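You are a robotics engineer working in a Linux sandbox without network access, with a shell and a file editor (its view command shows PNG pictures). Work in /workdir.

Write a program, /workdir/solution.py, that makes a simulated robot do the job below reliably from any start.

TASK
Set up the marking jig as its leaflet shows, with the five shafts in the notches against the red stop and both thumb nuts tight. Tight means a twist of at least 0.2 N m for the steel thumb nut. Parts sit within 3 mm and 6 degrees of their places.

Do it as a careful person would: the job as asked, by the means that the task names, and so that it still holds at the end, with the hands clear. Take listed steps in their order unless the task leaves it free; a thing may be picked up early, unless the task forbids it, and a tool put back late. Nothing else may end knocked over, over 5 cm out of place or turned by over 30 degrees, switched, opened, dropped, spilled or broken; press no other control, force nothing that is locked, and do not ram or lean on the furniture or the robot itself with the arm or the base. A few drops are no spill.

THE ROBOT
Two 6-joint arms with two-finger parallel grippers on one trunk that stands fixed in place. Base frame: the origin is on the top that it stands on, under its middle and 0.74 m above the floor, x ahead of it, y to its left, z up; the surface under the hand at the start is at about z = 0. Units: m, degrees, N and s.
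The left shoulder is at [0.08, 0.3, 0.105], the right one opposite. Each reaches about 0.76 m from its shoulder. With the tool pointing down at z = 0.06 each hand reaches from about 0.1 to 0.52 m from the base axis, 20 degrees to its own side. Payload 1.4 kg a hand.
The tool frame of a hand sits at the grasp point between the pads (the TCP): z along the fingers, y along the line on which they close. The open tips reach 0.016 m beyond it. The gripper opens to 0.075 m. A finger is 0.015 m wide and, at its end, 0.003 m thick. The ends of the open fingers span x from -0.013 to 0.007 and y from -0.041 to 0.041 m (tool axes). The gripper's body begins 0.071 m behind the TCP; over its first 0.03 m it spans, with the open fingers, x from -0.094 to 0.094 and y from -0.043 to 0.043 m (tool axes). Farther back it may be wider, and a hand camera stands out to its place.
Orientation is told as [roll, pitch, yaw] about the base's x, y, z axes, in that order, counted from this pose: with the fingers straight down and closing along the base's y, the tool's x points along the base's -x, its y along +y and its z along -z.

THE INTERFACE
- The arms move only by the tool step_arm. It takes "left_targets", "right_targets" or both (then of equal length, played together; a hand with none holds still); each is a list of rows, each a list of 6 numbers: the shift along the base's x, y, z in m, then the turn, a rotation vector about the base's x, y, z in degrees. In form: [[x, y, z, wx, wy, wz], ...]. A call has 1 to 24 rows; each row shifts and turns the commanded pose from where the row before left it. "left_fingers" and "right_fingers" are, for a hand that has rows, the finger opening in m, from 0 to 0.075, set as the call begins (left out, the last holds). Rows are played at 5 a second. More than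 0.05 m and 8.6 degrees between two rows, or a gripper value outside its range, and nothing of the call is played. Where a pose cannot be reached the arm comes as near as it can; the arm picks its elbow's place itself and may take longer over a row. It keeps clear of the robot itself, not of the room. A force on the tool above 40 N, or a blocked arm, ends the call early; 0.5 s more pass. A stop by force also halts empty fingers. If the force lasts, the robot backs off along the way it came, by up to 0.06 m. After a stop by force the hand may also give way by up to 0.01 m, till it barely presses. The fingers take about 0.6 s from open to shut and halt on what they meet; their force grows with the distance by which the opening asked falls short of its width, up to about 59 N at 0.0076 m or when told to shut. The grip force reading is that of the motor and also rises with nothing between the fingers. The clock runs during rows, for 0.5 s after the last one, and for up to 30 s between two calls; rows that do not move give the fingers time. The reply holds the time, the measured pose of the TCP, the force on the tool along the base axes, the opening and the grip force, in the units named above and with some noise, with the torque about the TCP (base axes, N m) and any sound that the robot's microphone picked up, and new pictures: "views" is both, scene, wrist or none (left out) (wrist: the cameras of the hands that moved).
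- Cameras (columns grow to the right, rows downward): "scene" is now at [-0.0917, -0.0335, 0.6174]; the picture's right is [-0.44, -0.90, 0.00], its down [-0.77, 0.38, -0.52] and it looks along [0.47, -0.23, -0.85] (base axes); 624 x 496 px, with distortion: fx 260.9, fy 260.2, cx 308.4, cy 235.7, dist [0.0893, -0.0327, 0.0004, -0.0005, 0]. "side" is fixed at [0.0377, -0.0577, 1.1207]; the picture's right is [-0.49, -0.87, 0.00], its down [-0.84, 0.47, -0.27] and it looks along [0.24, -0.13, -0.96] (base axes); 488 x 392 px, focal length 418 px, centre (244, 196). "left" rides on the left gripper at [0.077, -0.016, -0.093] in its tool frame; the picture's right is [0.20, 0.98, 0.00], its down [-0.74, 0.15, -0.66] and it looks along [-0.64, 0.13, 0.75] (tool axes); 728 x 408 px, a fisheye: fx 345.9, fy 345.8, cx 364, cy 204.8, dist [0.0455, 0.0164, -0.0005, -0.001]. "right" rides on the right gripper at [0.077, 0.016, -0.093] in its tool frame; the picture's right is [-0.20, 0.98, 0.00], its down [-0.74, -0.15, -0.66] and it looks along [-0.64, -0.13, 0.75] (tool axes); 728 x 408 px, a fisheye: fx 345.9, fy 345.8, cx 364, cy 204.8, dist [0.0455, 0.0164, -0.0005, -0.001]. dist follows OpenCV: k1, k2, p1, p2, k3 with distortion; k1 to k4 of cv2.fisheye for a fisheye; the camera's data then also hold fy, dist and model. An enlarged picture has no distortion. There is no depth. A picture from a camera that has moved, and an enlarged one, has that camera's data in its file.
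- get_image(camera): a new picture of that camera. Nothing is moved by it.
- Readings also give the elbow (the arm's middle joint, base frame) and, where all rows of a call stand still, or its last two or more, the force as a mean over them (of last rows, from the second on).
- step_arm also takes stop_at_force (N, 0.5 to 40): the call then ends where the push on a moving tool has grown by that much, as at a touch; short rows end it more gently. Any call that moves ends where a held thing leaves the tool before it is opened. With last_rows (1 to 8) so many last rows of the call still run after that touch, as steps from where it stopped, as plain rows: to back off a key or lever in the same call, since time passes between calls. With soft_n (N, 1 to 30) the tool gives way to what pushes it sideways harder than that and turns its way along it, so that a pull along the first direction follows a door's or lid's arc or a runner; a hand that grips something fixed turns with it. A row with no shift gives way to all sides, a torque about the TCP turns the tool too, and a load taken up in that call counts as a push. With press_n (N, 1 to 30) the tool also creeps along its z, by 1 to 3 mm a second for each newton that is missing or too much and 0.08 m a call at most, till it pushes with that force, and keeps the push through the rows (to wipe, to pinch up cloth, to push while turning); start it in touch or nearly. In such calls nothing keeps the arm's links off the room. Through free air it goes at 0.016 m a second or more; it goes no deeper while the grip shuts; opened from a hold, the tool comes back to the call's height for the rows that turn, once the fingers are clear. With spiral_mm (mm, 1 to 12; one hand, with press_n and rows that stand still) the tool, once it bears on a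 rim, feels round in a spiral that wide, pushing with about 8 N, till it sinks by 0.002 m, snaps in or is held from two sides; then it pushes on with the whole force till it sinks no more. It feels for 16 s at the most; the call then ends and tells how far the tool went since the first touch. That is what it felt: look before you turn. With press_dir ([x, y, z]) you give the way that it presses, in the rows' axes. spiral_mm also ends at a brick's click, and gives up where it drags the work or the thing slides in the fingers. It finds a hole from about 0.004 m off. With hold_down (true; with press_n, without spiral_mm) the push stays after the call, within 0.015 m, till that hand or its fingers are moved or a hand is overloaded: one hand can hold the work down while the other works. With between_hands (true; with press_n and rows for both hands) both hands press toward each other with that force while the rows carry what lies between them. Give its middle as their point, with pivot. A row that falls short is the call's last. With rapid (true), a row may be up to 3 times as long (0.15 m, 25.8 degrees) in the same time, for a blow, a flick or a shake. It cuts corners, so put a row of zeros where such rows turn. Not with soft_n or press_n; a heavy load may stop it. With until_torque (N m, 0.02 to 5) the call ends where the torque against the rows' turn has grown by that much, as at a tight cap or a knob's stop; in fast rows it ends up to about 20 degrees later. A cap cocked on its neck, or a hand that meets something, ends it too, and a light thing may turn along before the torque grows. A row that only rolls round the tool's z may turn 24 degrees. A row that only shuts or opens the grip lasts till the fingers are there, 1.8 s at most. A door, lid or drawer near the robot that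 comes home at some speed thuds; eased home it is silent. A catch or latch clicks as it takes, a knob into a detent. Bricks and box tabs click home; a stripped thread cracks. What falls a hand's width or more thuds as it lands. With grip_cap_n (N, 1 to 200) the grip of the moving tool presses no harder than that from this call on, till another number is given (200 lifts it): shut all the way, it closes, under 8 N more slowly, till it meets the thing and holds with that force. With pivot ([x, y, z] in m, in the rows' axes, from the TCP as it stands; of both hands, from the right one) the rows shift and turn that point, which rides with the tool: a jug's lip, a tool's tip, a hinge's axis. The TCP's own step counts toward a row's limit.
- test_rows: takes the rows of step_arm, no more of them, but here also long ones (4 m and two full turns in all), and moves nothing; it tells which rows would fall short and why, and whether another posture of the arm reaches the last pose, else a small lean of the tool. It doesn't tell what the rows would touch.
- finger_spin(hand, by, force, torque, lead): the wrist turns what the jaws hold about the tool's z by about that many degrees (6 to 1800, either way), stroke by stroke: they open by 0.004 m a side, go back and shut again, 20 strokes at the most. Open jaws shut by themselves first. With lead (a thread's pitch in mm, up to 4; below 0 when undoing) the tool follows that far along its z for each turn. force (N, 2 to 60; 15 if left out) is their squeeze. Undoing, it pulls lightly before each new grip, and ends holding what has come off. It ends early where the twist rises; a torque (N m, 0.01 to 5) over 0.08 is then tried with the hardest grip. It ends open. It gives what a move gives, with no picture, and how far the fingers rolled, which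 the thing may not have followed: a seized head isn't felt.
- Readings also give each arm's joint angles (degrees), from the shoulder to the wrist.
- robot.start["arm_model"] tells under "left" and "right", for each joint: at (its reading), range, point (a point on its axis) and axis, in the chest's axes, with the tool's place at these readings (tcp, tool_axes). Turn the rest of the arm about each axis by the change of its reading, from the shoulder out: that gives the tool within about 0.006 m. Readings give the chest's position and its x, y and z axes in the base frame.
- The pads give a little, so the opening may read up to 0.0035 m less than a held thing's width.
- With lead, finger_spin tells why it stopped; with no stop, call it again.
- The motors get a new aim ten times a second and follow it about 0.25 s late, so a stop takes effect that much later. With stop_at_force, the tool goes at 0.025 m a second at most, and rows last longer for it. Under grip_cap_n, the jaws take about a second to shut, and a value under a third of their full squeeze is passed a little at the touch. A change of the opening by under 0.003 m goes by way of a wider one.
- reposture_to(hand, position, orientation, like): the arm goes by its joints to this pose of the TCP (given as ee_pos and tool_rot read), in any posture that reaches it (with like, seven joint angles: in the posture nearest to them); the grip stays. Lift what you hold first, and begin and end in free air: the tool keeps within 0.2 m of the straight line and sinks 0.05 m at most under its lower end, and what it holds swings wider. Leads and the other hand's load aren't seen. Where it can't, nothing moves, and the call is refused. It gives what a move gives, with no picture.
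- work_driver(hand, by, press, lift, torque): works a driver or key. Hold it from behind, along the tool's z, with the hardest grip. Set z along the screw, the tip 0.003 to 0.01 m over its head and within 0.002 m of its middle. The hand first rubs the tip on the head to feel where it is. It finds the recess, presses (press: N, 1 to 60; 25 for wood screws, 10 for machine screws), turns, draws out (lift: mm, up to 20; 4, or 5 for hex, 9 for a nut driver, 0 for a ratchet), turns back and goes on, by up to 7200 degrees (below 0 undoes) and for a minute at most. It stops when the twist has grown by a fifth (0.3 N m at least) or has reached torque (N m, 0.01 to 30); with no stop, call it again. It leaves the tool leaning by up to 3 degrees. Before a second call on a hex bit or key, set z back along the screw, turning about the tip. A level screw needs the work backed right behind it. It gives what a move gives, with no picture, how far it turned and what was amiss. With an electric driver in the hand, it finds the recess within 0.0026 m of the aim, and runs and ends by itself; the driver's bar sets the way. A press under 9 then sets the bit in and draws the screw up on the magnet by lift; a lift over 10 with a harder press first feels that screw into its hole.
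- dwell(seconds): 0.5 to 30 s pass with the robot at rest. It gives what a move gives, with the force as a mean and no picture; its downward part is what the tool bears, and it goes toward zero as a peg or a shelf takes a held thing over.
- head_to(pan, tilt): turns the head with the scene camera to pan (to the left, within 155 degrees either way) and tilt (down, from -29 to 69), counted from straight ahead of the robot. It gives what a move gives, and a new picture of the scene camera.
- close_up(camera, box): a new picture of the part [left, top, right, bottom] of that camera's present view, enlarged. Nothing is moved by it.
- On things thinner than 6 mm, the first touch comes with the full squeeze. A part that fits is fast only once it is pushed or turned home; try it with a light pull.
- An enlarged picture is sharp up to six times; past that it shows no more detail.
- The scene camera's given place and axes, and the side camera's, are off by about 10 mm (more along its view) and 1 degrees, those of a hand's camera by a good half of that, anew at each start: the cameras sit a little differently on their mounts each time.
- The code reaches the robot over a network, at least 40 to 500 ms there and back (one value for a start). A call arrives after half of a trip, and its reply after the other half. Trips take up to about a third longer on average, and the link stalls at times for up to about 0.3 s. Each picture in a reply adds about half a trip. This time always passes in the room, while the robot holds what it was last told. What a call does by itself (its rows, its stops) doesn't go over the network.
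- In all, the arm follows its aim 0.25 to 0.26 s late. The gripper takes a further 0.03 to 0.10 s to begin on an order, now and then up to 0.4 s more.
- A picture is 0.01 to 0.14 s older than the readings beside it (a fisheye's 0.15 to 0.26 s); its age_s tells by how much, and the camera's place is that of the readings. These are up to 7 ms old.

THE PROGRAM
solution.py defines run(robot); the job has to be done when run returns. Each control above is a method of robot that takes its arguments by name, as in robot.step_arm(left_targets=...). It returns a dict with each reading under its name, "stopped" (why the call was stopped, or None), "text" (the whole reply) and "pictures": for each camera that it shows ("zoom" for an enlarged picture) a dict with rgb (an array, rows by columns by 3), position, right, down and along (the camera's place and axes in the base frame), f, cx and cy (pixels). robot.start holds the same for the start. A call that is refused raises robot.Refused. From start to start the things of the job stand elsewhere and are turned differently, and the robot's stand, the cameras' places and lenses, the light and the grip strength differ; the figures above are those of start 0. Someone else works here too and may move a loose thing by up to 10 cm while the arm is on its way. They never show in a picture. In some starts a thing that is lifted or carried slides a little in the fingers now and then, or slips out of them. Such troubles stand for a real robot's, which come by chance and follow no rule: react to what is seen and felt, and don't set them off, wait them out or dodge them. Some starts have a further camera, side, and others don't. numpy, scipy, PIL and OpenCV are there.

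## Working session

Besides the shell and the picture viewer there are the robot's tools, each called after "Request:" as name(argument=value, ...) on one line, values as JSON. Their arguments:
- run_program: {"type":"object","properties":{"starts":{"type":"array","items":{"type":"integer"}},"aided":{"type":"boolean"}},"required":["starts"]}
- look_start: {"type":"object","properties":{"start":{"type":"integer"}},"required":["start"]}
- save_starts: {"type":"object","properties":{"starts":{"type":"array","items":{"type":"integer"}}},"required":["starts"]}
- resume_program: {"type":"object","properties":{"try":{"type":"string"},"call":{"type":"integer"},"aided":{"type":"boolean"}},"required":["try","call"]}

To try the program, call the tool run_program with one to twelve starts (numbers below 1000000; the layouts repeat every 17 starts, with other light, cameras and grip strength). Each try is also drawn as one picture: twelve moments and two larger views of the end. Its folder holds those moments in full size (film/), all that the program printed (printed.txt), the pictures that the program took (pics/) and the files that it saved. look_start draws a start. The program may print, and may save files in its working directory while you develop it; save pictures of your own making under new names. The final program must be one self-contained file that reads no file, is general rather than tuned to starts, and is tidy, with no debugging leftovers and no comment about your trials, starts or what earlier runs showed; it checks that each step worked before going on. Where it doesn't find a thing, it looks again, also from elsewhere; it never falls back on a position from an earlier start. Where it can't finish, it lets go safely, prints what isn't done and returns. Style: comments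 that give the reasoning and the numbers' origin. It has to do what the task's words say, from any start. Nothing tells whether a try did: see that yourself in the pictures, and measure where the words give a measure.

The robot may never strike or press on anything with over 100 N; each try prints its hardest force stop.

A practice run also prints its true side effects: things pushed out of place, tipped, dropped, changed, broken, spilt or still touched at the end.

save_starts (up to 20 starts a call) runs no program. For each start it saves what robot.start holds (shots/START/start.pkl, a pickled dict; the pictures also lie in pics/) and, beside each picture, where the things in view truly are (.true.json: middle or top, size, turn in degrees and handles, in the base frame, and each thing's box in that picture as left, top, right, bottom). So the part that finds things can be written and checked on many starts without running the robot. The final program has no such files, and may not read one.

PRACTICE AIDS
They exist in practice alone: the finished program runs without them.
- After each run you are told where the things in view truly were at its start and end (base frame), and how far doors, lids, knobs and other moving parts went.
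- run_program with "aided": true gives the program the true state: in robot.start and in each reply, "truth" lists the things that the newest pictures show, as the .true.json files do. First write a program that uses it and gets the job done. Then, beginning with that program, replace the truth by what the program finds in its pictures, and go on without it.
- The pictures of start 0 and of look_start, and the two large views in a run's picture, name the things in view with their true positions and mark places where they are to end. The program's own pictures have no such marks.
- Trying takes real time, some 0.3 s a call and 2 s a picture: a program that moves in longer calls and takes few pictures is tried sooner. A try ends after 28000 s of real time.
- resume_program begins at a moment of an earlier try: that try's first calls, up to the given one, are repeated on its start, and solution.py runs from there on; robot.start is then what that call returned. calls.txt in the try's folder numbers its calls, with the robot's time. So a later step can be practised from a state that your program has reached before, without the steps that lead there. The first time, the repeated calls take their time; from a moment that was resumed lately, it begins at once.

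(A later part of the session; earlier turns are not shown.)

```bash
cd /workdir; cat src/k_job.py src/z_run.py
```

```text
# ---------------------------------------------------------------------------
# The job.
# ---------------------------------------------------------------------------

def ends(kind, T):
    """The corners of a part at T; of a rod, which may turn about its axis, the two ends of that."""
    return apply(T, SHAPES[kind].hull * ([0, 0, 1] if kind in RODS else 1))


def nearest(part, T):
    """Of all poses in which part would be the same as at T, the one nearest to its own."""
    return max(T @ holds(part.kind)[2], key=lambda same: np.sum(same[:3, :3] * part.T[:3, :3]))


def misfit(part, T):
    """How far the part's ends are from where they are at T."""
    return np.linalg.norm(ends(part.kind, part.T) - ends(part.kind, nearest(part, T)), axis=1).max()


DOWNWARD = [0, 0, -1]


class Job:
    ATTEMPTS = 14    # for one seat; passing a part on or turning it over takes up to four

    def __init__(self, robot):
        self.rig = Rig(robot)
        self.belief, self.bench = self.rig.belief, Bench(self.rig)
        self.pilot = Pilot(self.bench)
        self.tight = set()        # the seats of the nuts that have borne the twist
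        self.rehearsed = set()    # the hands that have seen the jig from near
        self.attempted = []       # the hands and tool poses of the present attempt
        self.surveyed = False     # whether that attempt began with a look over the whole bench

    # -- looking --

    def survey(self, pan=0, kinds=KINDS):
        self.pilot.fold(*self.rig.hands)
        view = self.rig.head.overview(pan)
        self.bench.survey(view, kinds)
        if pan == 0:
            self.bench.chart(view)

    def seek(self, kind):
        """Looks for a missing thing with the head, ahead and aside, then from above with the hands' cameras."""
        known = len(self.bench.all(kind))
        for pan in (0, -35, 35):
            self.survey(pan, ("plate", kind))
            if len(self.bench.all(kind)) > known:
                return
        for hand, swivel, reach in itertools.product(self.rig.hands, range(-70, 71, 35), (0.2, 0.36)):
            tool = pose(hand.arm.base) @ turned(2, swivel * DEG) @ pose((reach, 0, 0.12)) @ DOWN
            if self.bench.terrain().room(apply(tool, hand_points(40)), 25).min() > 25 * MM:
                self.pilot.travel(hand, tool, 0, WIDE)
                picture = hand.picture()
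                self.bench.orient(View(picture, hand, hand.mount), None)
                self.bench.discover(Overview([picture], hand, hand.mount @ inverse(camera_pose(picture))), kind)
                if len(self.bench.all(kind)) > known:
                    return
        raise Trouble(f"no {kind} is in sight")

    def look(self, hand, target=None, identify=False):
        """A picture by the hand's camera. It tells where the hand is, and how the held part lies in it."""
        view, part = hand.view(), hand.held
        if part:
            self.feel(hand, part)
            if identify and part.kind == "nut":
                self.bench.identify(view, part)
            self.belief.loosen(part, spread((0.3, 0.05, 0.5), (0.2, 1, 0.2)))
            # It slips in the plane of the pads, and mostly downward.
            slip = spread((1.2, 0.3, 1.2), (0.5, 5, 0.5), hand.T[:3, :3]) + spread((0, 0, 4), 0)
            seen = self.bench.sight(view, part, 0.45, slip)
            if seen.support < 0.45 and seen.count > 60 and self.bench.sight(view, part, 0.45, 9 * slip).support < 0.45:
                raise Trouble(f"the {part.kind} is not seen in the fingers")
        if not self.bench.orient(view, target):
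            raise Trouble("the things under the hand are not as they were")
        return view

    def shows(self, view, thing, drift, jump):
        """Whether view shows the thing, give or take its usual drift or a rare jump."""
        self.belief.rehang(thing, thing.parent, drift)
        return self.bench.sight(view, thing, 0.45, jump).support >= 0.45

    def look_at_jig(self, hand):
        plate = self.bench.plate
        view = self.look(hand, plate)
        if not self.shows(view, plate, spread(0.3, 0.1), spread((6, 6, 0.5), (0.2, 0.2, 3))):
            raise Trouble("the plate is not where it was")
        return view

    def look_at(self, hand, part, identify=False):
        view = self.look(hand, part)
        if identify and part.kind == "nut":
            self.bench.identify(view, part)
        if not self.shows(view, part, spread((1.2, 1.2, 0.3), (0.4, 0.4, 1)), spread((8, 8, 1.5), (4, 4, 10))):
            self.bench.disbelieve(part)
            raise Trouble(f"the {part.kind} is not where it was")

    @staticmethod
    def feel(hand, part):
        """The pads give by up to 3.5 mm."""
        if not -4.5 < hand.width / MM - GRIPS[part.kind].width < 2.5:
            raise Trouble(f"the fingers are {hand.width / MM:.0f} mm apart on the {part.kind}")

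    # -- taking and setting down --

    def approach(self, hand, part, grip):
        """Brings the open hand to 25 mm over its grip. False if the looks on the way call for another grip."""
        planned = part.T @ grip
        self.pilot.travel(hand, planned, 0.08, GRIPS[part.kind].opening)
        self.look_at(hand, part, identify=True)
        if np.linalg.norm(twist_to(planned, part.T @ grip)[3:]) > 15 * DEG or self.bench.stale and not self.surveyed:
            return False
        hand.play(hand.rows([raised(hand, part.T @ grip, 25 * MM)]) + [STILL])
        self.look_at(hand, part)
        return Planner(self.bench, part).fits(hand, part.T @ grip, 20 * MM)

    def grasp(self, hand, part, tool):
        hand.settle(tool, 1.5 * MM)
        hand.grip(0)
        try:
            self.feel(hand, part)
        except Trouble:
            self.withdraw(hand, hand.width + 2 * GAP * MM)
            raise

    @staticmethod
    def withdraw(hand, opening):
        hand.grip(opening)
        hand.forget(1, 1.5 * hand.SLACK)
        hand.play(hand.rows(plumb(hand, hand.T, 0, 35 * MM)[1:], 0.6) + [STILL])

    def fast(self, hand):
        """Whether a light pull leaves the held part where it is; else the hand ends some 10 mm higher.

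        The arm pulls with about 0.4 N for each mm that it is sent on, and the long parts weigh 4 N.
        At the end of a joint's range the hand does not rise either, but then it does not pull.
        """
        start, pull = hand.T[2, 3], (20 if hand.held.kind in RODS else 30) * MM
        force = self.lower(hand, -pull)[hand.name + "_ft_force"][2]
        if hand.T[2, 3] - start > 3.5 * MM or force > -4:
            return False
        self.lower(hand, pull - 4 * MM)
        return True

    def lift(self, hand):
        """Lifts the held part by 25 mm, unless it is fast where it is."""
        part, goal = hand.held, hand.tool(raised(hand, hand.T, 25 * MM))
        if self.fast(hand):
            self.let_go(hand)
            for seat in SEATS:
                if seat.kind == part.kind == "nut" and misfit(part, self.bench.plate.T @ seat.T) < 12 * MM:
                    self.put_on_stud(part, seat)
            raise Trouble(f"the {part.kind} does not come away")
        hand.settle(goal, 4 * MM)

    def pick(self, hand, part, grip):
        hand.settle(shifted(part.T @ grip, 25 * MM * Z), 3 * MM)
        self.grasp(hand, part, part.T @ grip)
        self.belief.rehang(part, hand, spread((0.3, 1.2, 0.3), (1.5, 1, 1), hand.T[:3, :3]))
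        hand.held = part
        self.lift(hand)
        hand.forget(1, 1.5 * hand.SLACK)
        if part.kind == "dowel":    # over the board it is easily mistaken for the hole it has left
            self.feel(hand, part)
        else:
            self.look(hand, identify=True)

    def let_go(self, hand):
        part, hand.held = hand.held, None
        self.belief.rehang(part, None, spread(0.7, 1))
        self.withdraw(hand, max(GRIPS[part.kind].opening, hand.width + GAP * MM))

    def set_down(self, leg):
        hand, part = leg.hand, leg.part
        self.pilot.travel(hand, leg.goal @ inverse(part.local), 0.05)
        self.look(hand)
        hand.settle(shifted(leg.goal, 8 * MM * Z) @ inverse(part.local), MM)
        self.lower(hand, 10 * MM)
        self.let_go(hand)
        part.T = leg.topple @ nearest(part, leg.goal)
        self.look_at(hand, part, identify=True)

    # -- fitting --

    def hover(self, hand, local):
        """Brings the held part to this pose in the plate's frame.

        Friction leaves it about 1 mm off, by chance, so it takes tries.
        """
        part = hand.held
        for tolerance in (None, 2, None, 0.8, 0.8, 1, 1, 1.3, 1.3, 1.6):
            goal = self.bench.plate.T @ local
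            off = np.linalg.norm((ends(part.kind, part.T) - ends(part.kind, goal)) * [1, 1, 0.4], axis=1).max() / MM
            if tolerance is None:
                self.look_at_jig(hand)
            elif off > 8 and 1 <= tolerance < 2:
                raise Trouble(f"the {part.kind} is held up over the jig")
            elif off > tolerance:
                hand.slide(goal @ inverse(part.local))

    @staticmethod
    def lower(hand, depth):
        return hand.slide(shifted(hand.T, -depth * Z), 0.25)

    @staticmethod
    def press(hand, force, **options):
        hand.play([STILL] * 4, press_n=force, press_dir=DOWNWARD, **options)

    def bring(self, hand, local, rise):
        """Carries the held part to rise over a pose in the plate's frame."""
        part, plate = hand.held, self.bench.plate
        self.pilot.travel(hand, plate.T @ local @ inverse(part.local), rise + 0.035)
        self.hover(hand, shifted(local, rise * Z))
        if not Planner(self.bench, part).fits(hand, plate.T @ local @ inverse(part.local), 0):
            raise Trouble(f"the {part.kind} does not fit as it lies in the fingers")

    def insert(self, hand, local, travel):
        """Sets the held part into its holes or onto its pins."""
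        part, plate = hand.held, self.bench.plate

        def height():
            return (inverse(plate.T) @ part.T)[2, 3] - local[2, 3]

        def height_when_in():
            """A camera leaves doubt along its line of sight; what is in its holes is not off sideways."""
            off, doubt = part.at - (plate.T @ local)[:3, 3], self.belief.between(part, plate)
            return height() - doubt[2, :2] @ np.linalg.solve(doubt[:2, :2] + (0.4 * MM) ** 2 * np.eye(2), off[:2])

        self.bring(hand, local, travel + 4 * MM)
        for _ in range(3):
            self.lower(hand, min(height() + 2 * MM, 13 * MM))
            for options in ({"force": 6}, {"force": 10, "spiral_mm": 4}):
                if height() > travel - 4 * MM:
                    self.press(hand, **options)
            if height() < travel - 4 * MM:
                if height() > 2 * MM:
                    self.lower(hand, height())
                for force in (5, 14):
                    self.press(hand, force)
                    hand.forget(1, 2 * hand.SLACK)    # the push bends the arm
                    self.look_at_jig(hand)
                    if height_when_in() < 2.5 * MM:
                        return
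            hand.relax()
            hand.settle(shifted(hand.T, (travel + 8 * MM - height()) * Z), 3 * MM)
            self.hover(hand, shifted(local, (travel + 4 * MM) * Z))
        raise Trouble(f"the {part.kind} does not go home")

    def lay(self, hand, local):
        """Lays the held shaft into its notches. It meets the stop just before, since friction in
        the notches would hold it against the soft arm."""
        toward = self.bench.plate.T[:3, 1]
        self.bring(hand, shifted(local, -6 * MM * Y), 6 * MM)
        hand.slide(shifted(hand.T, -3 * MM * Z), 0.15)
        # Sent 3 mm too far, the arm pushes with about 1 N; more would tilt the stop on its dowels.
        gap = ((self.bench.plate.T @ local)[:3, 3] - hand.held.at) @ toward
        hand.slide(shifted(hand.T, (gap + 3 * MM) * toward), 0.15)
        hand.slide(shifted(hand.T, -6 * MM * Z), 0.15)

    def sits(self, part, seat):
        """Takes the part as fitted if it is seen well within the task's 3 mm of its seat.

        A shaft has to reach the stop too, which has a millimetre of play on its dowels.
        """
        plate = self.bench.plate
        short = part.kind == "shaft" and apply(inverse(plate.T), part.at)[1] < seat.T[1, 3] - 1.5 * MM
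        if part.kind != "nut" and misfit(part, plate.T @ seat.T) < 2.5 * MM and not short:
            self.belief.rehang(part, plate, spread(0.1, 0.1))
            part.seat = seat
        return bool(part.seat)

    def confirm(self, hand, part, seat):
        """Looks at a part that was let go in its seat. There it can only be a little off, or too high."""
        plate = self.bench.plate
        part.parent, part.T = plate, nearest(part, plate.T @ seat.T)
        self.belief.enrol(part, spread(0.1, 0.1))
        drift = spread((0.5, 2 if part.kind == "shaft" else 0.5, 2), 0.7, plate.T[:3, :3])
        if not self.shows(self.look(hand, part), part, drift, spread(3, 4)):
            self.bench.remove(part)
            raise Trouble(f"the {part.kind} is not in its seat")
        self.sits(part, seat)

    # -- the thumb nuts --

    def swing(self, hand, seat, angle, **options):
        """Turns the tool about the seat's stud; below 0 is clockwise."""
        stud = self.bench.plate.T @ seat.T
        count = int(abs(angle) / (7.9 * DEG)) + 1
        tools = stud @ turned(2, np.linspace(0, angle, count + 1)[1:]) @ inverse(stud) @ hand.T
        return hand.play(hand.rows([hand.aim(T) for T in tools], 1.15) + [STILL], **options)

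    def start_nut(self, hand, local, seat):
        """Sets the held nut on the tip of its stud and turns it a little, till the thread holds it."""
        nut, rise = hand.held, (seat.travel + 4) * MM
        self.bring(hand, local, rise)
        for options in ({}, {}, {"spiral_mm": 3}, {}, {"spiral_mm": 4}):
            self.lower(hand, 7 * MM)
            self.press(hand, 3, **options)
            self.swing(hand, seat, -30 * DEG, press_n=3, press_dir=DOWNWARD)
            if self.fast(hand):
                self.let_go(hand)
                self.put_on_stud(nut, seat)
                return
            self.lower(hand, -8 * MM)
            self.swing(hand, seat, 30 * DEG)
            self.hover(hand, shifted(local, rise * Z))
        raise Trouble("the nut does not catch its thread")

    def put_on_stud(self, nut, seat):
        nut.seat, nut.parent, nut.local = seat, self.bench.plate, shifted(seat.T, seat.travel * MM * Z)
        self.belief.enrol(nut, spread((0.1, 0.1, 1), 0.1))

    def wring(self, hand, seat, angle):
        """Turns the nut on in small steps, and returns the twist that it is read to bear.

        Up to 0.15 N m of that is the joints' friction, so 0.5 leaves room over the task's 0.2.
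        """
        twists = [0]
        while np.mean(twists[-2:]) < 0.5 and 6 * DEG * len(twists) <= angle:
            twists.append(self.swing(hand, seat, -6 * DEG)[hand.name + "_ft_torque"][2])
        return np.mean(twists[-2:])

    def tighten(self, nut, seat):
        """Runs the nut down stroke by stroke. The strokes go round the stud, so the hand may lean."""
        hand, grip, angle = Planner(self.bench, nut).stroke(nut.T)

        def height():
            """Over its seat, by a new look."""
            if not self.shows(self.look_at_jig(hand), nut, spread((0.02, 0.02, 1), 0.02), spread((0.3, 0.3, 3), 0.3)):
                raise Trouble("the nut is not seen on its stud")
            return nut.local[2, 3] - seat.T[2, 3]

        self.attempted += [(hand, nut.T @ grip)]
        self.pilot.travel(hand, nut.T @ grip, 0.06, GRIPS["nut"].opening)
        height()
        hand.settle(shifted(nut.T @ grip, 25 * MM * Z), 3 * MM)
        left, snug = height(), nut.local[2, 3] - seat.T[2, 3] < 0.5 * MM
        for done in np.arange(0, 9 * 360 * DEG, angle):    # the thread is six turns long
            self.grasp(hand, nut, nut.T @ grip)
            start, twist = hand.T, 0
            if snug:
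                twist = self.wring(hand, seat, angle)
                snug = twist > 0.25
            else:
                snug = bool(self.swing(hand, seat, -angle, until_torque=0.3)["stopped"])
            hand.grip(GRIPS["nut"].opening)
            if twist >= 0.5 and left < 2.5 * MM:
                self.tight.add(seat)
                break
            self.swing(hand, seat, np.linalg.norm(twist_to(hand.T, start)[3:]))
            left = height()
            if done > 3 * 360 * DEG and left > (seat.travel - 1) * MM:
                nut.seat = None    # it never caught, and is to be set on anew
                break
            if twist >= 0.5 and left >= 2.5 * MM:
                raise Trouble("the nut binds before it is down")
        self.withdraw(hand, GRIPS["nut"].opening)

    # -- the order of things --

    def plan(self, seat):
        """The next leg: of a part for this seat, or of one that is in the way."""
        bench, home = self.bench, self.bench.plate.T @ seat.T
        if not any(part.kind == seat.kind for part in bench.loose):
            self.seek(seat.kind)
        wanted = [part for part in bench.loose if part.kind == seat.kind]
        strays = [part for part in bench.loose if bench.on_plate(part)]
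        there = [part for part in wanted if misfit(part, home) < 10 * MM]
        waiting = [part for part in strays if part in wanted and any(
            other.kind == part.kind and misfit(part, bench.plate.T @ other.T) < 10 * MM for other in SEATS)]
        fallen = [part for part in strays if part not in waiting]
        neighbours = [other for other in bench.loose if any(
            other is not part and part.shape.distance(apply(inverse(part.T) @ other.T, other.shape.skin(4 * MM))).min()
            < 30 * MM for part in wanted)]
        for parts, goal in (([part for part in fallen if part not in wanted], None), (there, seat),
                            ([part for part in fallen if part in wanted], seat),
                            ([part for part in wanted if part not in waiting], seat),
                            ([other for part in wanted for other in bench.burdens(part)], None),
                            (neighbours, None)):
            planners = [Planner(bench, part) for part in parts if not bench.burdens(part)]
            legs = [planner.direct(goal) for planner in planners if goal]
            if all(leg.cost > 4 for leg in legs):
                legs += [planner.roundabout(goal) for planner in planners]
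            if any(leg.cost < np.inf for leg in legs):
                return min(legs, key=lambda leg: leg.cost)
        if bench.embolden(wanted):
            return self.plan(seat)
        raise Trouble(f"no hand can get at a {seat.kind}")

    def carry_out(self, leg, seat):
        hand, part = leg.hand, leg.part
        local = inverse(self.bench.plate.T) @ leg.goal
        if leg.topple is None and hand not in self.rehearsed:
            # Till a hand has been there, its joints' offsets leave it open whether it reaches the seat.
            self.rehearsed.add(hand)
            self.pilot.travel(hand, leg.goal @ leg.grip, 0.07, GRIPS[part.kind].opening)
            self.look_at_jig(hand)
            return
        self.attempted += [(hand, part.T @ leg.grip)]
        if not self.approach(hand, part, leg.grip) or part.kind == seat.kind and self.sits(part, seat):
            return
        self.pick(hand, part, leg.grip)
        self.attempted += [(hand, leg.goal @ leg.grip)]
        if leg.topple is not None:
            self.set_down(leg)
        elif part.kind == "nut":
            self.start_nut(hand, local, seat)
        else:
            if part.kind == "shaft":
                self.lay(hand, local)
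            else:
                self.insert(hand, local, seat.travel * MM)
            self.let_go(hand)
            self.confirm(hand, part, seat)

    def unload(self, hand):
        """Puts down whatever the hand still holds, however that has come to lie in the fingers."""
        part = hand.held
        with contextlib.suppress(Trouble):    # if the part has fallen out, the robot tells that by a stop
            hand.grip(0)
        if hand.width < 2 * MM:
            hand.held = None
            self.bench.remove(part)
            return
        self.lift(hand)
        leg = Planner(self.bench, part).aside(hand)
        self.pilot.travel(hand, leg.goal @ leg.grip, 0.04)
        if not self.bench.orient(hand.view(), None):
            raise Trouble("the free place is not as it was")
        hand.play([STILL] * 24, press_n=2, press_dir=DOWNWARD)
        self.let_go(hand)
        self.bench.remove(part)

    def free_hands(self):
        for hand in self.rig.hands:
            try:
                hand.relax()
                if hand.held:
                    self.unload(hand)
            except Trouble:
                if hand.held:
                    self.survey()
                    self.unload(hand)
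        self.pilot.fold(*self.rig.hands)

    def recover(self):
        """Frees the hands and looks at everything anew."""
        self.free_hands()
        for hand in self.rig.hands:
            if hand.mount is hand.nominal and not hand.calibrate():
                self.pilot.travel(hand, hand.tool(DRAWN_IN), 0)
                if not hand.calibrate():
                    raise Trouble(f"the {hand.name} camera does not see its fingers")
        self.survey()
        if not self.bench.all("plate"):
            self.seek("plate")
        self.bench.stale = False

    def occupant(self, seat):
        return next((part for part in self.bench.things if part.seat == seat), None)

    def undone(self, seats=SEATS):
        return [seat for seat in seats if not self.occupant(seat) or seat.kind == "nut" and seat not in self.tight]

    def fill(self, seats):
        """Works at the first seat that is not done, till all are or one has had all its attempts."""
        attempts = collections.Counter()
        while self.undone(seats) and attempts[seat := self.undone(seats)[0]] < self.ATTEMPTS:
            attempts[seat] += 1
            self.attempted, self.surveyed = [], self.bench.stale
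            try:
                if self.bench.stale:
                    self.recover()
                if self.occupant(seat):
                    self.tighten(self.occupant(seat), seat)
                else:
                    self.carry_out(self.plan(seat), seat)
            except Trouble as trouble:
                print(f"At the {seat.kind}: {trouble}.")
                self.bench.failures += self.attempted[-1:]
                self.bench.stale = True
        return not self.undone(seats)

    def work(self):
        if self.fill([seat for seat in SEATS if seat.kind not in ("bar", "nut")]):
            for shaft in self.bench.all("shaft"):    # one may have been nudged as the next was laid
                shaft.seat = None
            if self.fill(SEATS):
                self.tight.remove(SEATS[-2])    # the second nut may have eased the first
                self.fill(SEATS)

    def finish(self):
        """Leaves the hands empty and clear, and tells what is not done."""
        try:
            self.free_hands()
        except Trouble as trouble:
            print(f"While clearing the hands: {trouble}.")
        for kind, count in collections.Counter(seat.kind for seat in self.undone()).items():
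            print(f"Not done: {count} x {kind}.")
        if not self.undone():
            print("The jig is set up and both nuts are tight.")


def run(robot):
    job = Job(robot)
    job.work()
    job.finish()
```

```bash
cd /workdir; cat ed.py lg.sh crops.py; cat dev_solution.py; sed -n 1,200p devrun.py; cat t30.py
```

```text
def sub(p,*pairs):
    p='/workdir/'+p; s=open(p).read()
    for a,b in zip(pairs[::2],pairs[1::2]):
        assert s.count(a)==1,(p,a,s.count(a)); s=s.replace(a,b)
    open(p,'w').write(s)
def cut(p,a,b,new):
    p='/workdir/'+p; s=open(p).read(); assert s.count(a)==1,(a,s.count(a)); i=s.index(a); j=s.index(b,i) if b else len(s)
    open(p,'w').write(s[:i]+new+s[j:])
#!/bin/bash
# lg.sh run from to [grep-v] [width]: log lines by call number
awk -v a=$2 -v b=$3 '{n=substr($1,2)+0; if(n>=a&&n<=b)print}' /workdir/runs/$1/log.txt | sed -e 's/ sd\[[^>]*>.*//' -e 's/step_arm //' -e 's/ x\[[^]]*\]//' -e 's/ cpu[0-9.]*//' -e 's/000000[0-9]*//' -e 's/ press_dir=\[0, 0, -1\]//' -e 's/\[0.0 0.0 0.0 0.0 0.0 0.0\]//' -e 's/ [0-9]*s\] */] /' -e 's/; the commanded pose is now the measured one//' -e 's/\(left\|right\)_fingers/f/' -e 's/ | .*//' | grep -v "${4:-@@@}" | cut -c1-${5:-190}
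"""crops.py out x0 y0 w h scale cols run:n ... (overlay pictures)"""
import sys,cv2,numpy as np,os
x0,y0,w,h=map(int,sys.argv[1:5]); s=float(sys.argv[5]); cols=int(sys.argv[6]); ims=[]
for a in sys.argv[7:]:
    r,ns=a.split(':')
    for n in ns.split(','):
        if n.endswith('r'):
            from rp import pics; im=cv2.imread(pics(r)[int(n[:-1])]); im=(255*(im/255.)**0.75).astype('u1')
        else: im=cv2.imread(f'/workdir/runs/{r}/k{int(n):04d}.jpg')
        im=cv2.resize(im[y0:y0+h,x0:x0+w],None,fx=s,fy=s,interpolation=cv2.INTER_CUBIC); cv2.putText(im,f"{r.split('start')[1]}:{n}",(4,16),0,.55,(0,255,255),2); ims.append(im)
while len(ims)%cols: ims.append(ims[0]*0)
cv2.imwrite('/workdir/v/m1.png',np.vstack([np.hstack(ims[i:i+cols]) for i in range(0,len(ims),cols)]))
import sys; sys.path.insert(0,'/workdir')
from devrun import *
Job.ATTEMPTS=8
def run(robot): main(robot)
import sys,os,time,pickle,traceback
sys.path.insert(0,'/workdir')
import lib
from lib import *
LOG=open('log.txt','w',buffering=1)
G={'n':0,'pic':0,'clock':0,'job':None,'view':None,'truth':None,'drawn':[],'t0':time.time(),'limit':5400}
def log(*a): print(f"[{G['n']} {G['clock']:.0f}s]",*a,file=LOG)
def fmt(v,p=1): return '['+' '.join(f'{x:.{p}f}' for x in np.ravel(v))+']'
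class Spy:
    def __init__(s,robot): s._r=robot; s.start=robot.start; s.Refused=robot.Refused
    def __getattr__(s,name):
        f=getattr(s._r,name)
        def g(**k):
            if time.time()-G['t0']>G['limit']: raise RuntimeError('dev time limit')
            flush(); r=f(**k); G['n']+=1; G['clock']=r.get('clock',G['clock']) or G['clock']
            if r.get('truth'): G['truth']=r['truth']
            if name!='close_up':
                hs=[h for h in('left','right') if h+'_targets' in k or k.get('hand')==h]
                t=name+' '+' '.join(f"{a}={b}" for a,b in k.items() if not a.endswith('targets'))
                for h in hs:
                    if h+'_targets' in k:
                        R=np.array(k[h+'_targets']); t+=f" {h[0]}{len(R)}{fmt(R.sum(0)*[1e3,1e3,1e3,1,1,1])}"
                    t+=f" ->{fmt(np.array(r[h+'_ee_pos'])*1e3)}{fmt(r[h+'_tool_rot'])} F{fmt(r[h+'_ft_force'],0)} M{fmt(r[h+'_ft_torque'],2)} w{r[h+'_grip_width']*1e3:.1f}"
                if r.get('stopped'): t+=' STOPPED '+str(r['stopped'])
                extra=[l for l in r.get('text','').split('\n') if l.strip() and not l.startswith(('left','right','clock','chest','head pan'))]
                log('  .',t,' | '.join(extra)[:400])
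            return r
        return g
def wrap(cls,name,before=None,after=None):
    f=getattr(cls,name)
    def g(self,*a,**k):
        if before: before(self,*a,**k)
        r=f(self,*a,**k)
        if after: after(r,self,*a,**k)
        return r
    setattr(cls,name,g)
_sight=Bench.sight
def sight(self,view,body,*a,**k):
    T=body.T; L=inverse(view.carrier.T)@T; d=np.sqrt(np.diag(self.belief.between(body,view.carrier)))*U
    seen=_sight(self,view,body,*a,**k); G['view']=view; G['drawn'].append((body,Body(body.kind,seen.T),view.carrier.T@L@inverse(T)))
    G['drawn'][-1][1].T=view.carrier.T@L@inverse(T)@seen.T
    if type(view) is View or seen.support<.6: log(f"    see {body.kind}{'*' if isinstance(body.parent,Hand) else ''} s{seen.support:.2f} n{seen.count} z{seen.surprise:.1f} off{fmt(twist_to(T,seen.T)*U)} sd{fmt(d)}>{fmt(np.sqrt(np.diag(seen.doubt))*U)}")
    return seen
Bench.sight=sight
_view=Hand.view
def flush():
    v=G['view']; job=G['job']
    if v is not None and type(v) is View and job:
        bodies={b:(b if b in job.bench.things else s) for b,s,_ in G['drawn']}
        im=draw(v,list(bodies.values()),job.bench.but(*bodies)); cv2.imwrite(f"k{G['n']:04d}.jpg",im,[1,88])
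        hand=v.carrier; t=f"  look tool{fmt(hand.T[:3,3]*1e3)}"
        if hand.held: t+=f" held{fmt(hand.held.local[:3,3]*1e3)} z{fmt(hand.held.local[:3,2],2)}"
        log(t+truth_text(job,hand.held or G['drawn'][-1][0]))
    G['view']=None; G['drawn']=[]
def truth_text(job,part):
    if part is None or not job.bench.all('plate'): return ''
    job.plate=job.bench.plate
    rel=inverse(job.plate.T)@part.T; t=f" {part.kind}@plate{fmt(rel[:3,3]*1e3)} x{fmt(rel[:3,0],3)} z{fmt(rel[:3,2],3)}"
    tr=G['truth'] or []; P=[x for x in tr if x['name']=='jig plate']; C=[x for x in tr if KIND.get(x['name'])==part.kind]
    if P: G['plate']=P[0]
    if C and 'plate' in G:
        c=min(C,key=lambda x:np.linalg.norm(np.array(x['centre'])-part.at)); Tp=truth_body(G['plate']).T
        if Tp[:3,0]@job.plate.T[:3,0]<0: Tp=Tp@turned(2,np.pi)
        t+=f" TRUE{fmt(apply(inverse(Tp),np.array(c['centre']))*1e3)} tilt{c['tilt']}"
    return t
def save(job,tag):
    r=job.rig.robot; job.rig.robot=None
    class P(pickle.Pickler):
        def persistent_id(s,o):
            if isinstance(o,Shape): return [k for k,v in SHAPES.items() if v is o][0]
    with open(f"state{G['n']}.pkl",'wb') as f: P(f).dump(job)
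    job.rig.robot=r; log('SAVED',tag)
def load(path,robot):
    class Q(pickle.Unpickler):
        def persistent_load(s,k): return SHAPES[k]
    job=Q(open(path,'rb')).load(); job.rig.robot=robot; G['job']=job; G['n']=int(path.split('state')[-1][:-4]); return job
def tiltof(T): return round(np.degrees(np.arccos(np.clip(-T[2,2],-1,1))))
def on_leg(job,leg,*a):
    save(job,'leg'); log(f"LEG {leg.part.kind} {leg.hand.name} cost{leg.cost:.1f} last={leg.topple is None} from{fmt(leg.part.at*1e3,0)} tilt{tiltof(leg.part.T@leg.grip)} to{fmt(leg.goal[:3,3]*1e3,0)} tilt{tiltof(leg.goal@leg.grip)} grip{fmt(leg.grip[:3,3]*1e3,0)} cpu{time.process_time():.0f}")
wrap(Job,'carry_out',on_leg)
wrap(Job,'tighten',lambda job,*a:save(job,'tighten'))
wrap(Job,'recover',lambda job,*a:save(job,'recover'))
wrap(Job,'wring',None,lambda r,*a:log(f'WRING {r:.2f}'))
wrap(Job,'sits',None,lambda r,job,part,seat:log(f'SITS {r} {misfit(part,job.bench.plate.T@seat.T)*1e3:.1f}') if misfit(part,job.bench.plate.T@seat.T)<.01 else 0)
for n in ('pick','insert','lay','set_down','let_go','survey','seek','unload','recover','tighten','start_nut','confirm'):
    if hasattr(Job,n): wrap(Job,n,(lambda n:lambda *a,**k:log(n.upper()))(n))
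def on_chart(r,b,view):
    rgb=view.rgb; view.rgb=rgb.clip(0,255).astype('u1'); im=draw(view,b.things,b.but(*b.things)); view.rgb=rgb
    cv2.imwrite(f"s{G['n']:04d}.jpg",im,[1,85]); log('THINGS',' '.join(f"{t.kind}{fmt(t.at*1e3,0)}" for t in b.things))
wrap(Bench,'chart',None,on_chart)
wrap(Hand,'calibrate',None,lambda r,h:log('CAL',h.name,r,fmt(twist_to(h.nominal,h.mount)*U)))
def dbg(what,*a):
    if what=='orient': log(f"    orient share{a[0]} fit{a[1]:.2f} s{a[2].support:.2f} n{a[2].count} z{a[2].surprise:.1f} off{fmt(a[3]*U)} {','.join(t.kind[:2] for t in a[4])}")
    elif what=='identify': log('    identify',' '.join(f'{m:.2f}@{np.degrees(np.arccos(T[2,2].clip(-1,1))):.0f}' for m,T,_ in sorted(a[0],key=lambda x:-x[0])[:7]))
    elif what=='found':
        if G.get('lastkind')!=a[0]: G['k']=0
        G['lastkind']=a[0]; G['k']+=1
        if G['k']<=KINDS[a[0]].count+1: log(f"    cand {a[0]} {a[1]:.2f} s{a[2].support:.2f} {fmt(a[2].T[:3,3]*1e3,0)} z{fmt(a[2].T[:3,2],2)}")
lib.DEBUG=dbg
_init=Trouble.__init__
def tinit(s,*a): log('TROUBLE',*a); Exception.__init__(s,*a)
Trouble.__init__=tinit

def main(robot,state=None):
    job=load(state,Spy(robot)) if state else Job(Spy(robot)); G['job']=job
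    try:
        job.work(); job.finish(); flush()
        save(job,'end'); print('undone',[s.kind for s in job.undone()])
    except Exception:
        log(traceback.format_exc()); print(traceback.format_exc()[-600:])

import fcntl,ctypes
_survey=Job.survey
def survey(self,*a,**k):
    self.pilot.fold(*self.rig.hands)
    with open(f'/tmp/survey{os.getpid()%5}.lock','w') as f:
        try: return _survey(self,*a,**k)
        finally:
            flush(); ctypes.CDLL('libc.so.6').malloc_trim(0)
Job.survey=survey
"""planner dry run on saved first states: t30.py run..."""
from rp import *
import sys,time
def tilt(T): return round(np.degrees(np.arccos(np.clip(abs(T[2,2]),0,1))))
def dry(job):
    b=job.bench; plate=b.plate; out=[]
    for seat in SEATS:
        T=plate.T@seat.T; txt=seat.kind+':'
        for n in range(6):
            job.seek=lambda kind:(_ for _ in ()).throw(Trouble('missing'))
            try: leg=job.plan(seat)
            except Trouble as e:
                P=[Planner(b,x) for x in b.loose if x.kind==seat.kind]
                txt+=f' FAIL({e} pick {[round(p.picks[0].min(),1) for p in P]} seat {P and P[0].arrival(seat)[0].min()})'; leg=None; break
            txt+=f" {leg.part.kind*(leg.part.kind!=seat.kind)}{leg.hand.name[0]}{leg.cost:.1f}({tilt(leg.part.T@leg.grip)},{tilt(leg.goal@leg.grip)})"
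            if leg.topple is None: break
            G=leg.goal; a=round(np.degrees(np.arccos(np.clip(G[2,2],-1,1)))); txt+=f'>{a}'
            leg.part.T=leg.topple@G
        P=[leg.part] if leg and leg.topple is None else [x for x in b.loose if x.kind==seat.kind]
        if P:
          p=P[0]; p.parent=plate; p.T=T; p.seat=seat
          if seat.kind=='nut':
            try: h,g,a=Planner(b,p).stroke(T); txt+=f' S{h.name[0]}{tilt(T@g)}/{a/DEG:.0f}'
            except Trouble: txt+=' NOSTROKE'
        out.append(txt)
    return ' | '.join(out)
if __name__=='__main__':
    for r in sys.argv[1:]:
        t0=time.time(); print(r,dry(state(r,int(os.environ.get("N",21)))),round(time.time()-t0),flush=True)
```

```bash
cd /workdir; grep -nE 'LEG|TROUBLE' runs/020_start57/log.txt | cut -c1-220 | head -40; ls runs/020_start57 | head -20
```

```text
40:[20 13s] LEG dowel left cost0.3 last=True from[348 173 21] tilt8 to[358 -86 21] tilt7 grip[-0 -0 18] cpu68
49:[24 56s] LEG dowel left cost0.4 last=True from[348 173 21] tilt8 to[358 -86 21] tilt8 grip[-0 -0 18] cpu69
108:[46 91s] LEG dowel left cost1.9 last=True from[404 178 21] tilt37 to[358 -176 22] tilt37 grip[3 5 16] cpu74
168:[69 125s] LEG stop right cost0.1 last=True from[402 -438 14] tilt0 to[358 -131 30] tilt0 grip[-1 -0 5] cpu78
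179:[74 140s] LEG stop right cost0.1 last=True from[403 -438 14] tilt0 to[359 -131 30] tilt0 grip[-1 -0 5] cpu79
230:[98 174s] LEG rail right cost0.5 last=True from[150 -168 12] tilt0 to[325 -132 27] tilt0 grip[-1 -0 8] cpu85
291:[119 204s] LEG rail right cost0.9 last=True from[181 -364 11] tilt15 to[277 -132 27] tilt15 grip[-17 0 7] cpu91
443:[180 287s] TROUBLE the rail does not go home
467:[200 310s] LEG rail right cost0.3 last=True from[162 -89 11] tilt1 to[276 -132 27] tilt0 grip[-1 0 8] cpu124
531:[223 364s] LEG sleeve left cost0.4 last=True from[434 102 29] tilt8 to[299 -28 31] tilt7 grip[-2 0 15] cpu131
609:[251 410s] LEG sleeve right cost3.5 last=True from[375 215 15] tilt38 to[302 -236 31] tilt37 grip[-3 -6 17] cpu137
674:[278 456s] LEG shaft left cost0.3 last=True from[256 264 15] tilt0 to[300 -68 39] tilt7 grip[-12 0 1] cpu143
690:[284 472s] LEG shaft left cost0.5 last=True from[256 180 20] tilt9 to[300 -68 39] tilt7 grip[-0 12 -1] cpu145
750:[305 502s] LEG shaft right cost0.6 last=True from[255 116 20] tilt9 to[301 -99 40] tilt7 grip[-0 12 -1] cpu151
816:[334 549s] LEG shaft right cost0.5 last=True from[255 148 20] tilt2 to[301 -131 40] tilt0 grip[-0 11 -1] cpu156
886:[372 598s] LEG shaft left cost1.3 last=True from[259 268 9] tilt19 to[301 -164 40] tilt22 grip[-11 2 -6] cpu164
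945:[396 639s] LEG shaft right cost1.3 last=True from[121 43 6] tilt12 to[301 -195 40] tilt15 grip[-14 0 2] cpu168
1007:[419 682s] LEG shaft right cost0.4 last=True from[300 -67 40] tilt0 to[300 -68 40] tilt0 grip[-0 11 1] cpu173
1024:[423 688s] LEG shaft right cost0.4 last=True from[301 -100 40] tilt0 to[301 -100 39] tilt0 grip[-0 11 1] cpu175
1041:[427 693s] LEG shaft right cost0.4 last=True from[301 -132 40] tilt0 to[301 -132 39] tilt0 grip[0 11 -1] cpu176
1058:[431 698s] LEG shaft right cost0.4 last=True from[302 -164 40] tilt0 to[301 -164 39] tilt0 grip[-11 3 1] cpu178
1075:[435 703s] LEG shaft right cost0.4 last=True from[303 -196 40] tilt0 to[302 -196 39] tilt0 grip[-11 -0 1] cpu179
1092:[439 708s] LEG bar right cost0.7 last=True from[419 -119 6] tilt1 to[300 -132 51] tilt0 grip[1 -0 13] cpu181
1162:[465 742s] LEG bar right cost0.6 last=True from[300 -132 52] tilt1 to[300 -132 51] tilt0 grip[16 0 11] cpu185
1231:[488 772s] LEG nut left cost0.1 last=True from[414 63 23] tilt7 to[299 -28 66] tilt7 grip[1 1 13] cpu191
1509:[628 1076s] LEG nut right cost0.5 last=True from[365 66 23] tilt15 to[303 -236 67] tilt15 grip[-2 -1 13] cpu215
calls.txt
film
film.png
k0024.jpg
k0026.jpg
k0028.jpg
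k0036.jpg
k0038.jpg
k0043.jpg
k0046.jpg
k0048.jpg
k0050.jpg
k0056.jpg
k0058.jpg
k0066.jpg
k0069.jpg
k0074.jpg
k0076.jpg
k0078.jpg
k0085.jpg
```

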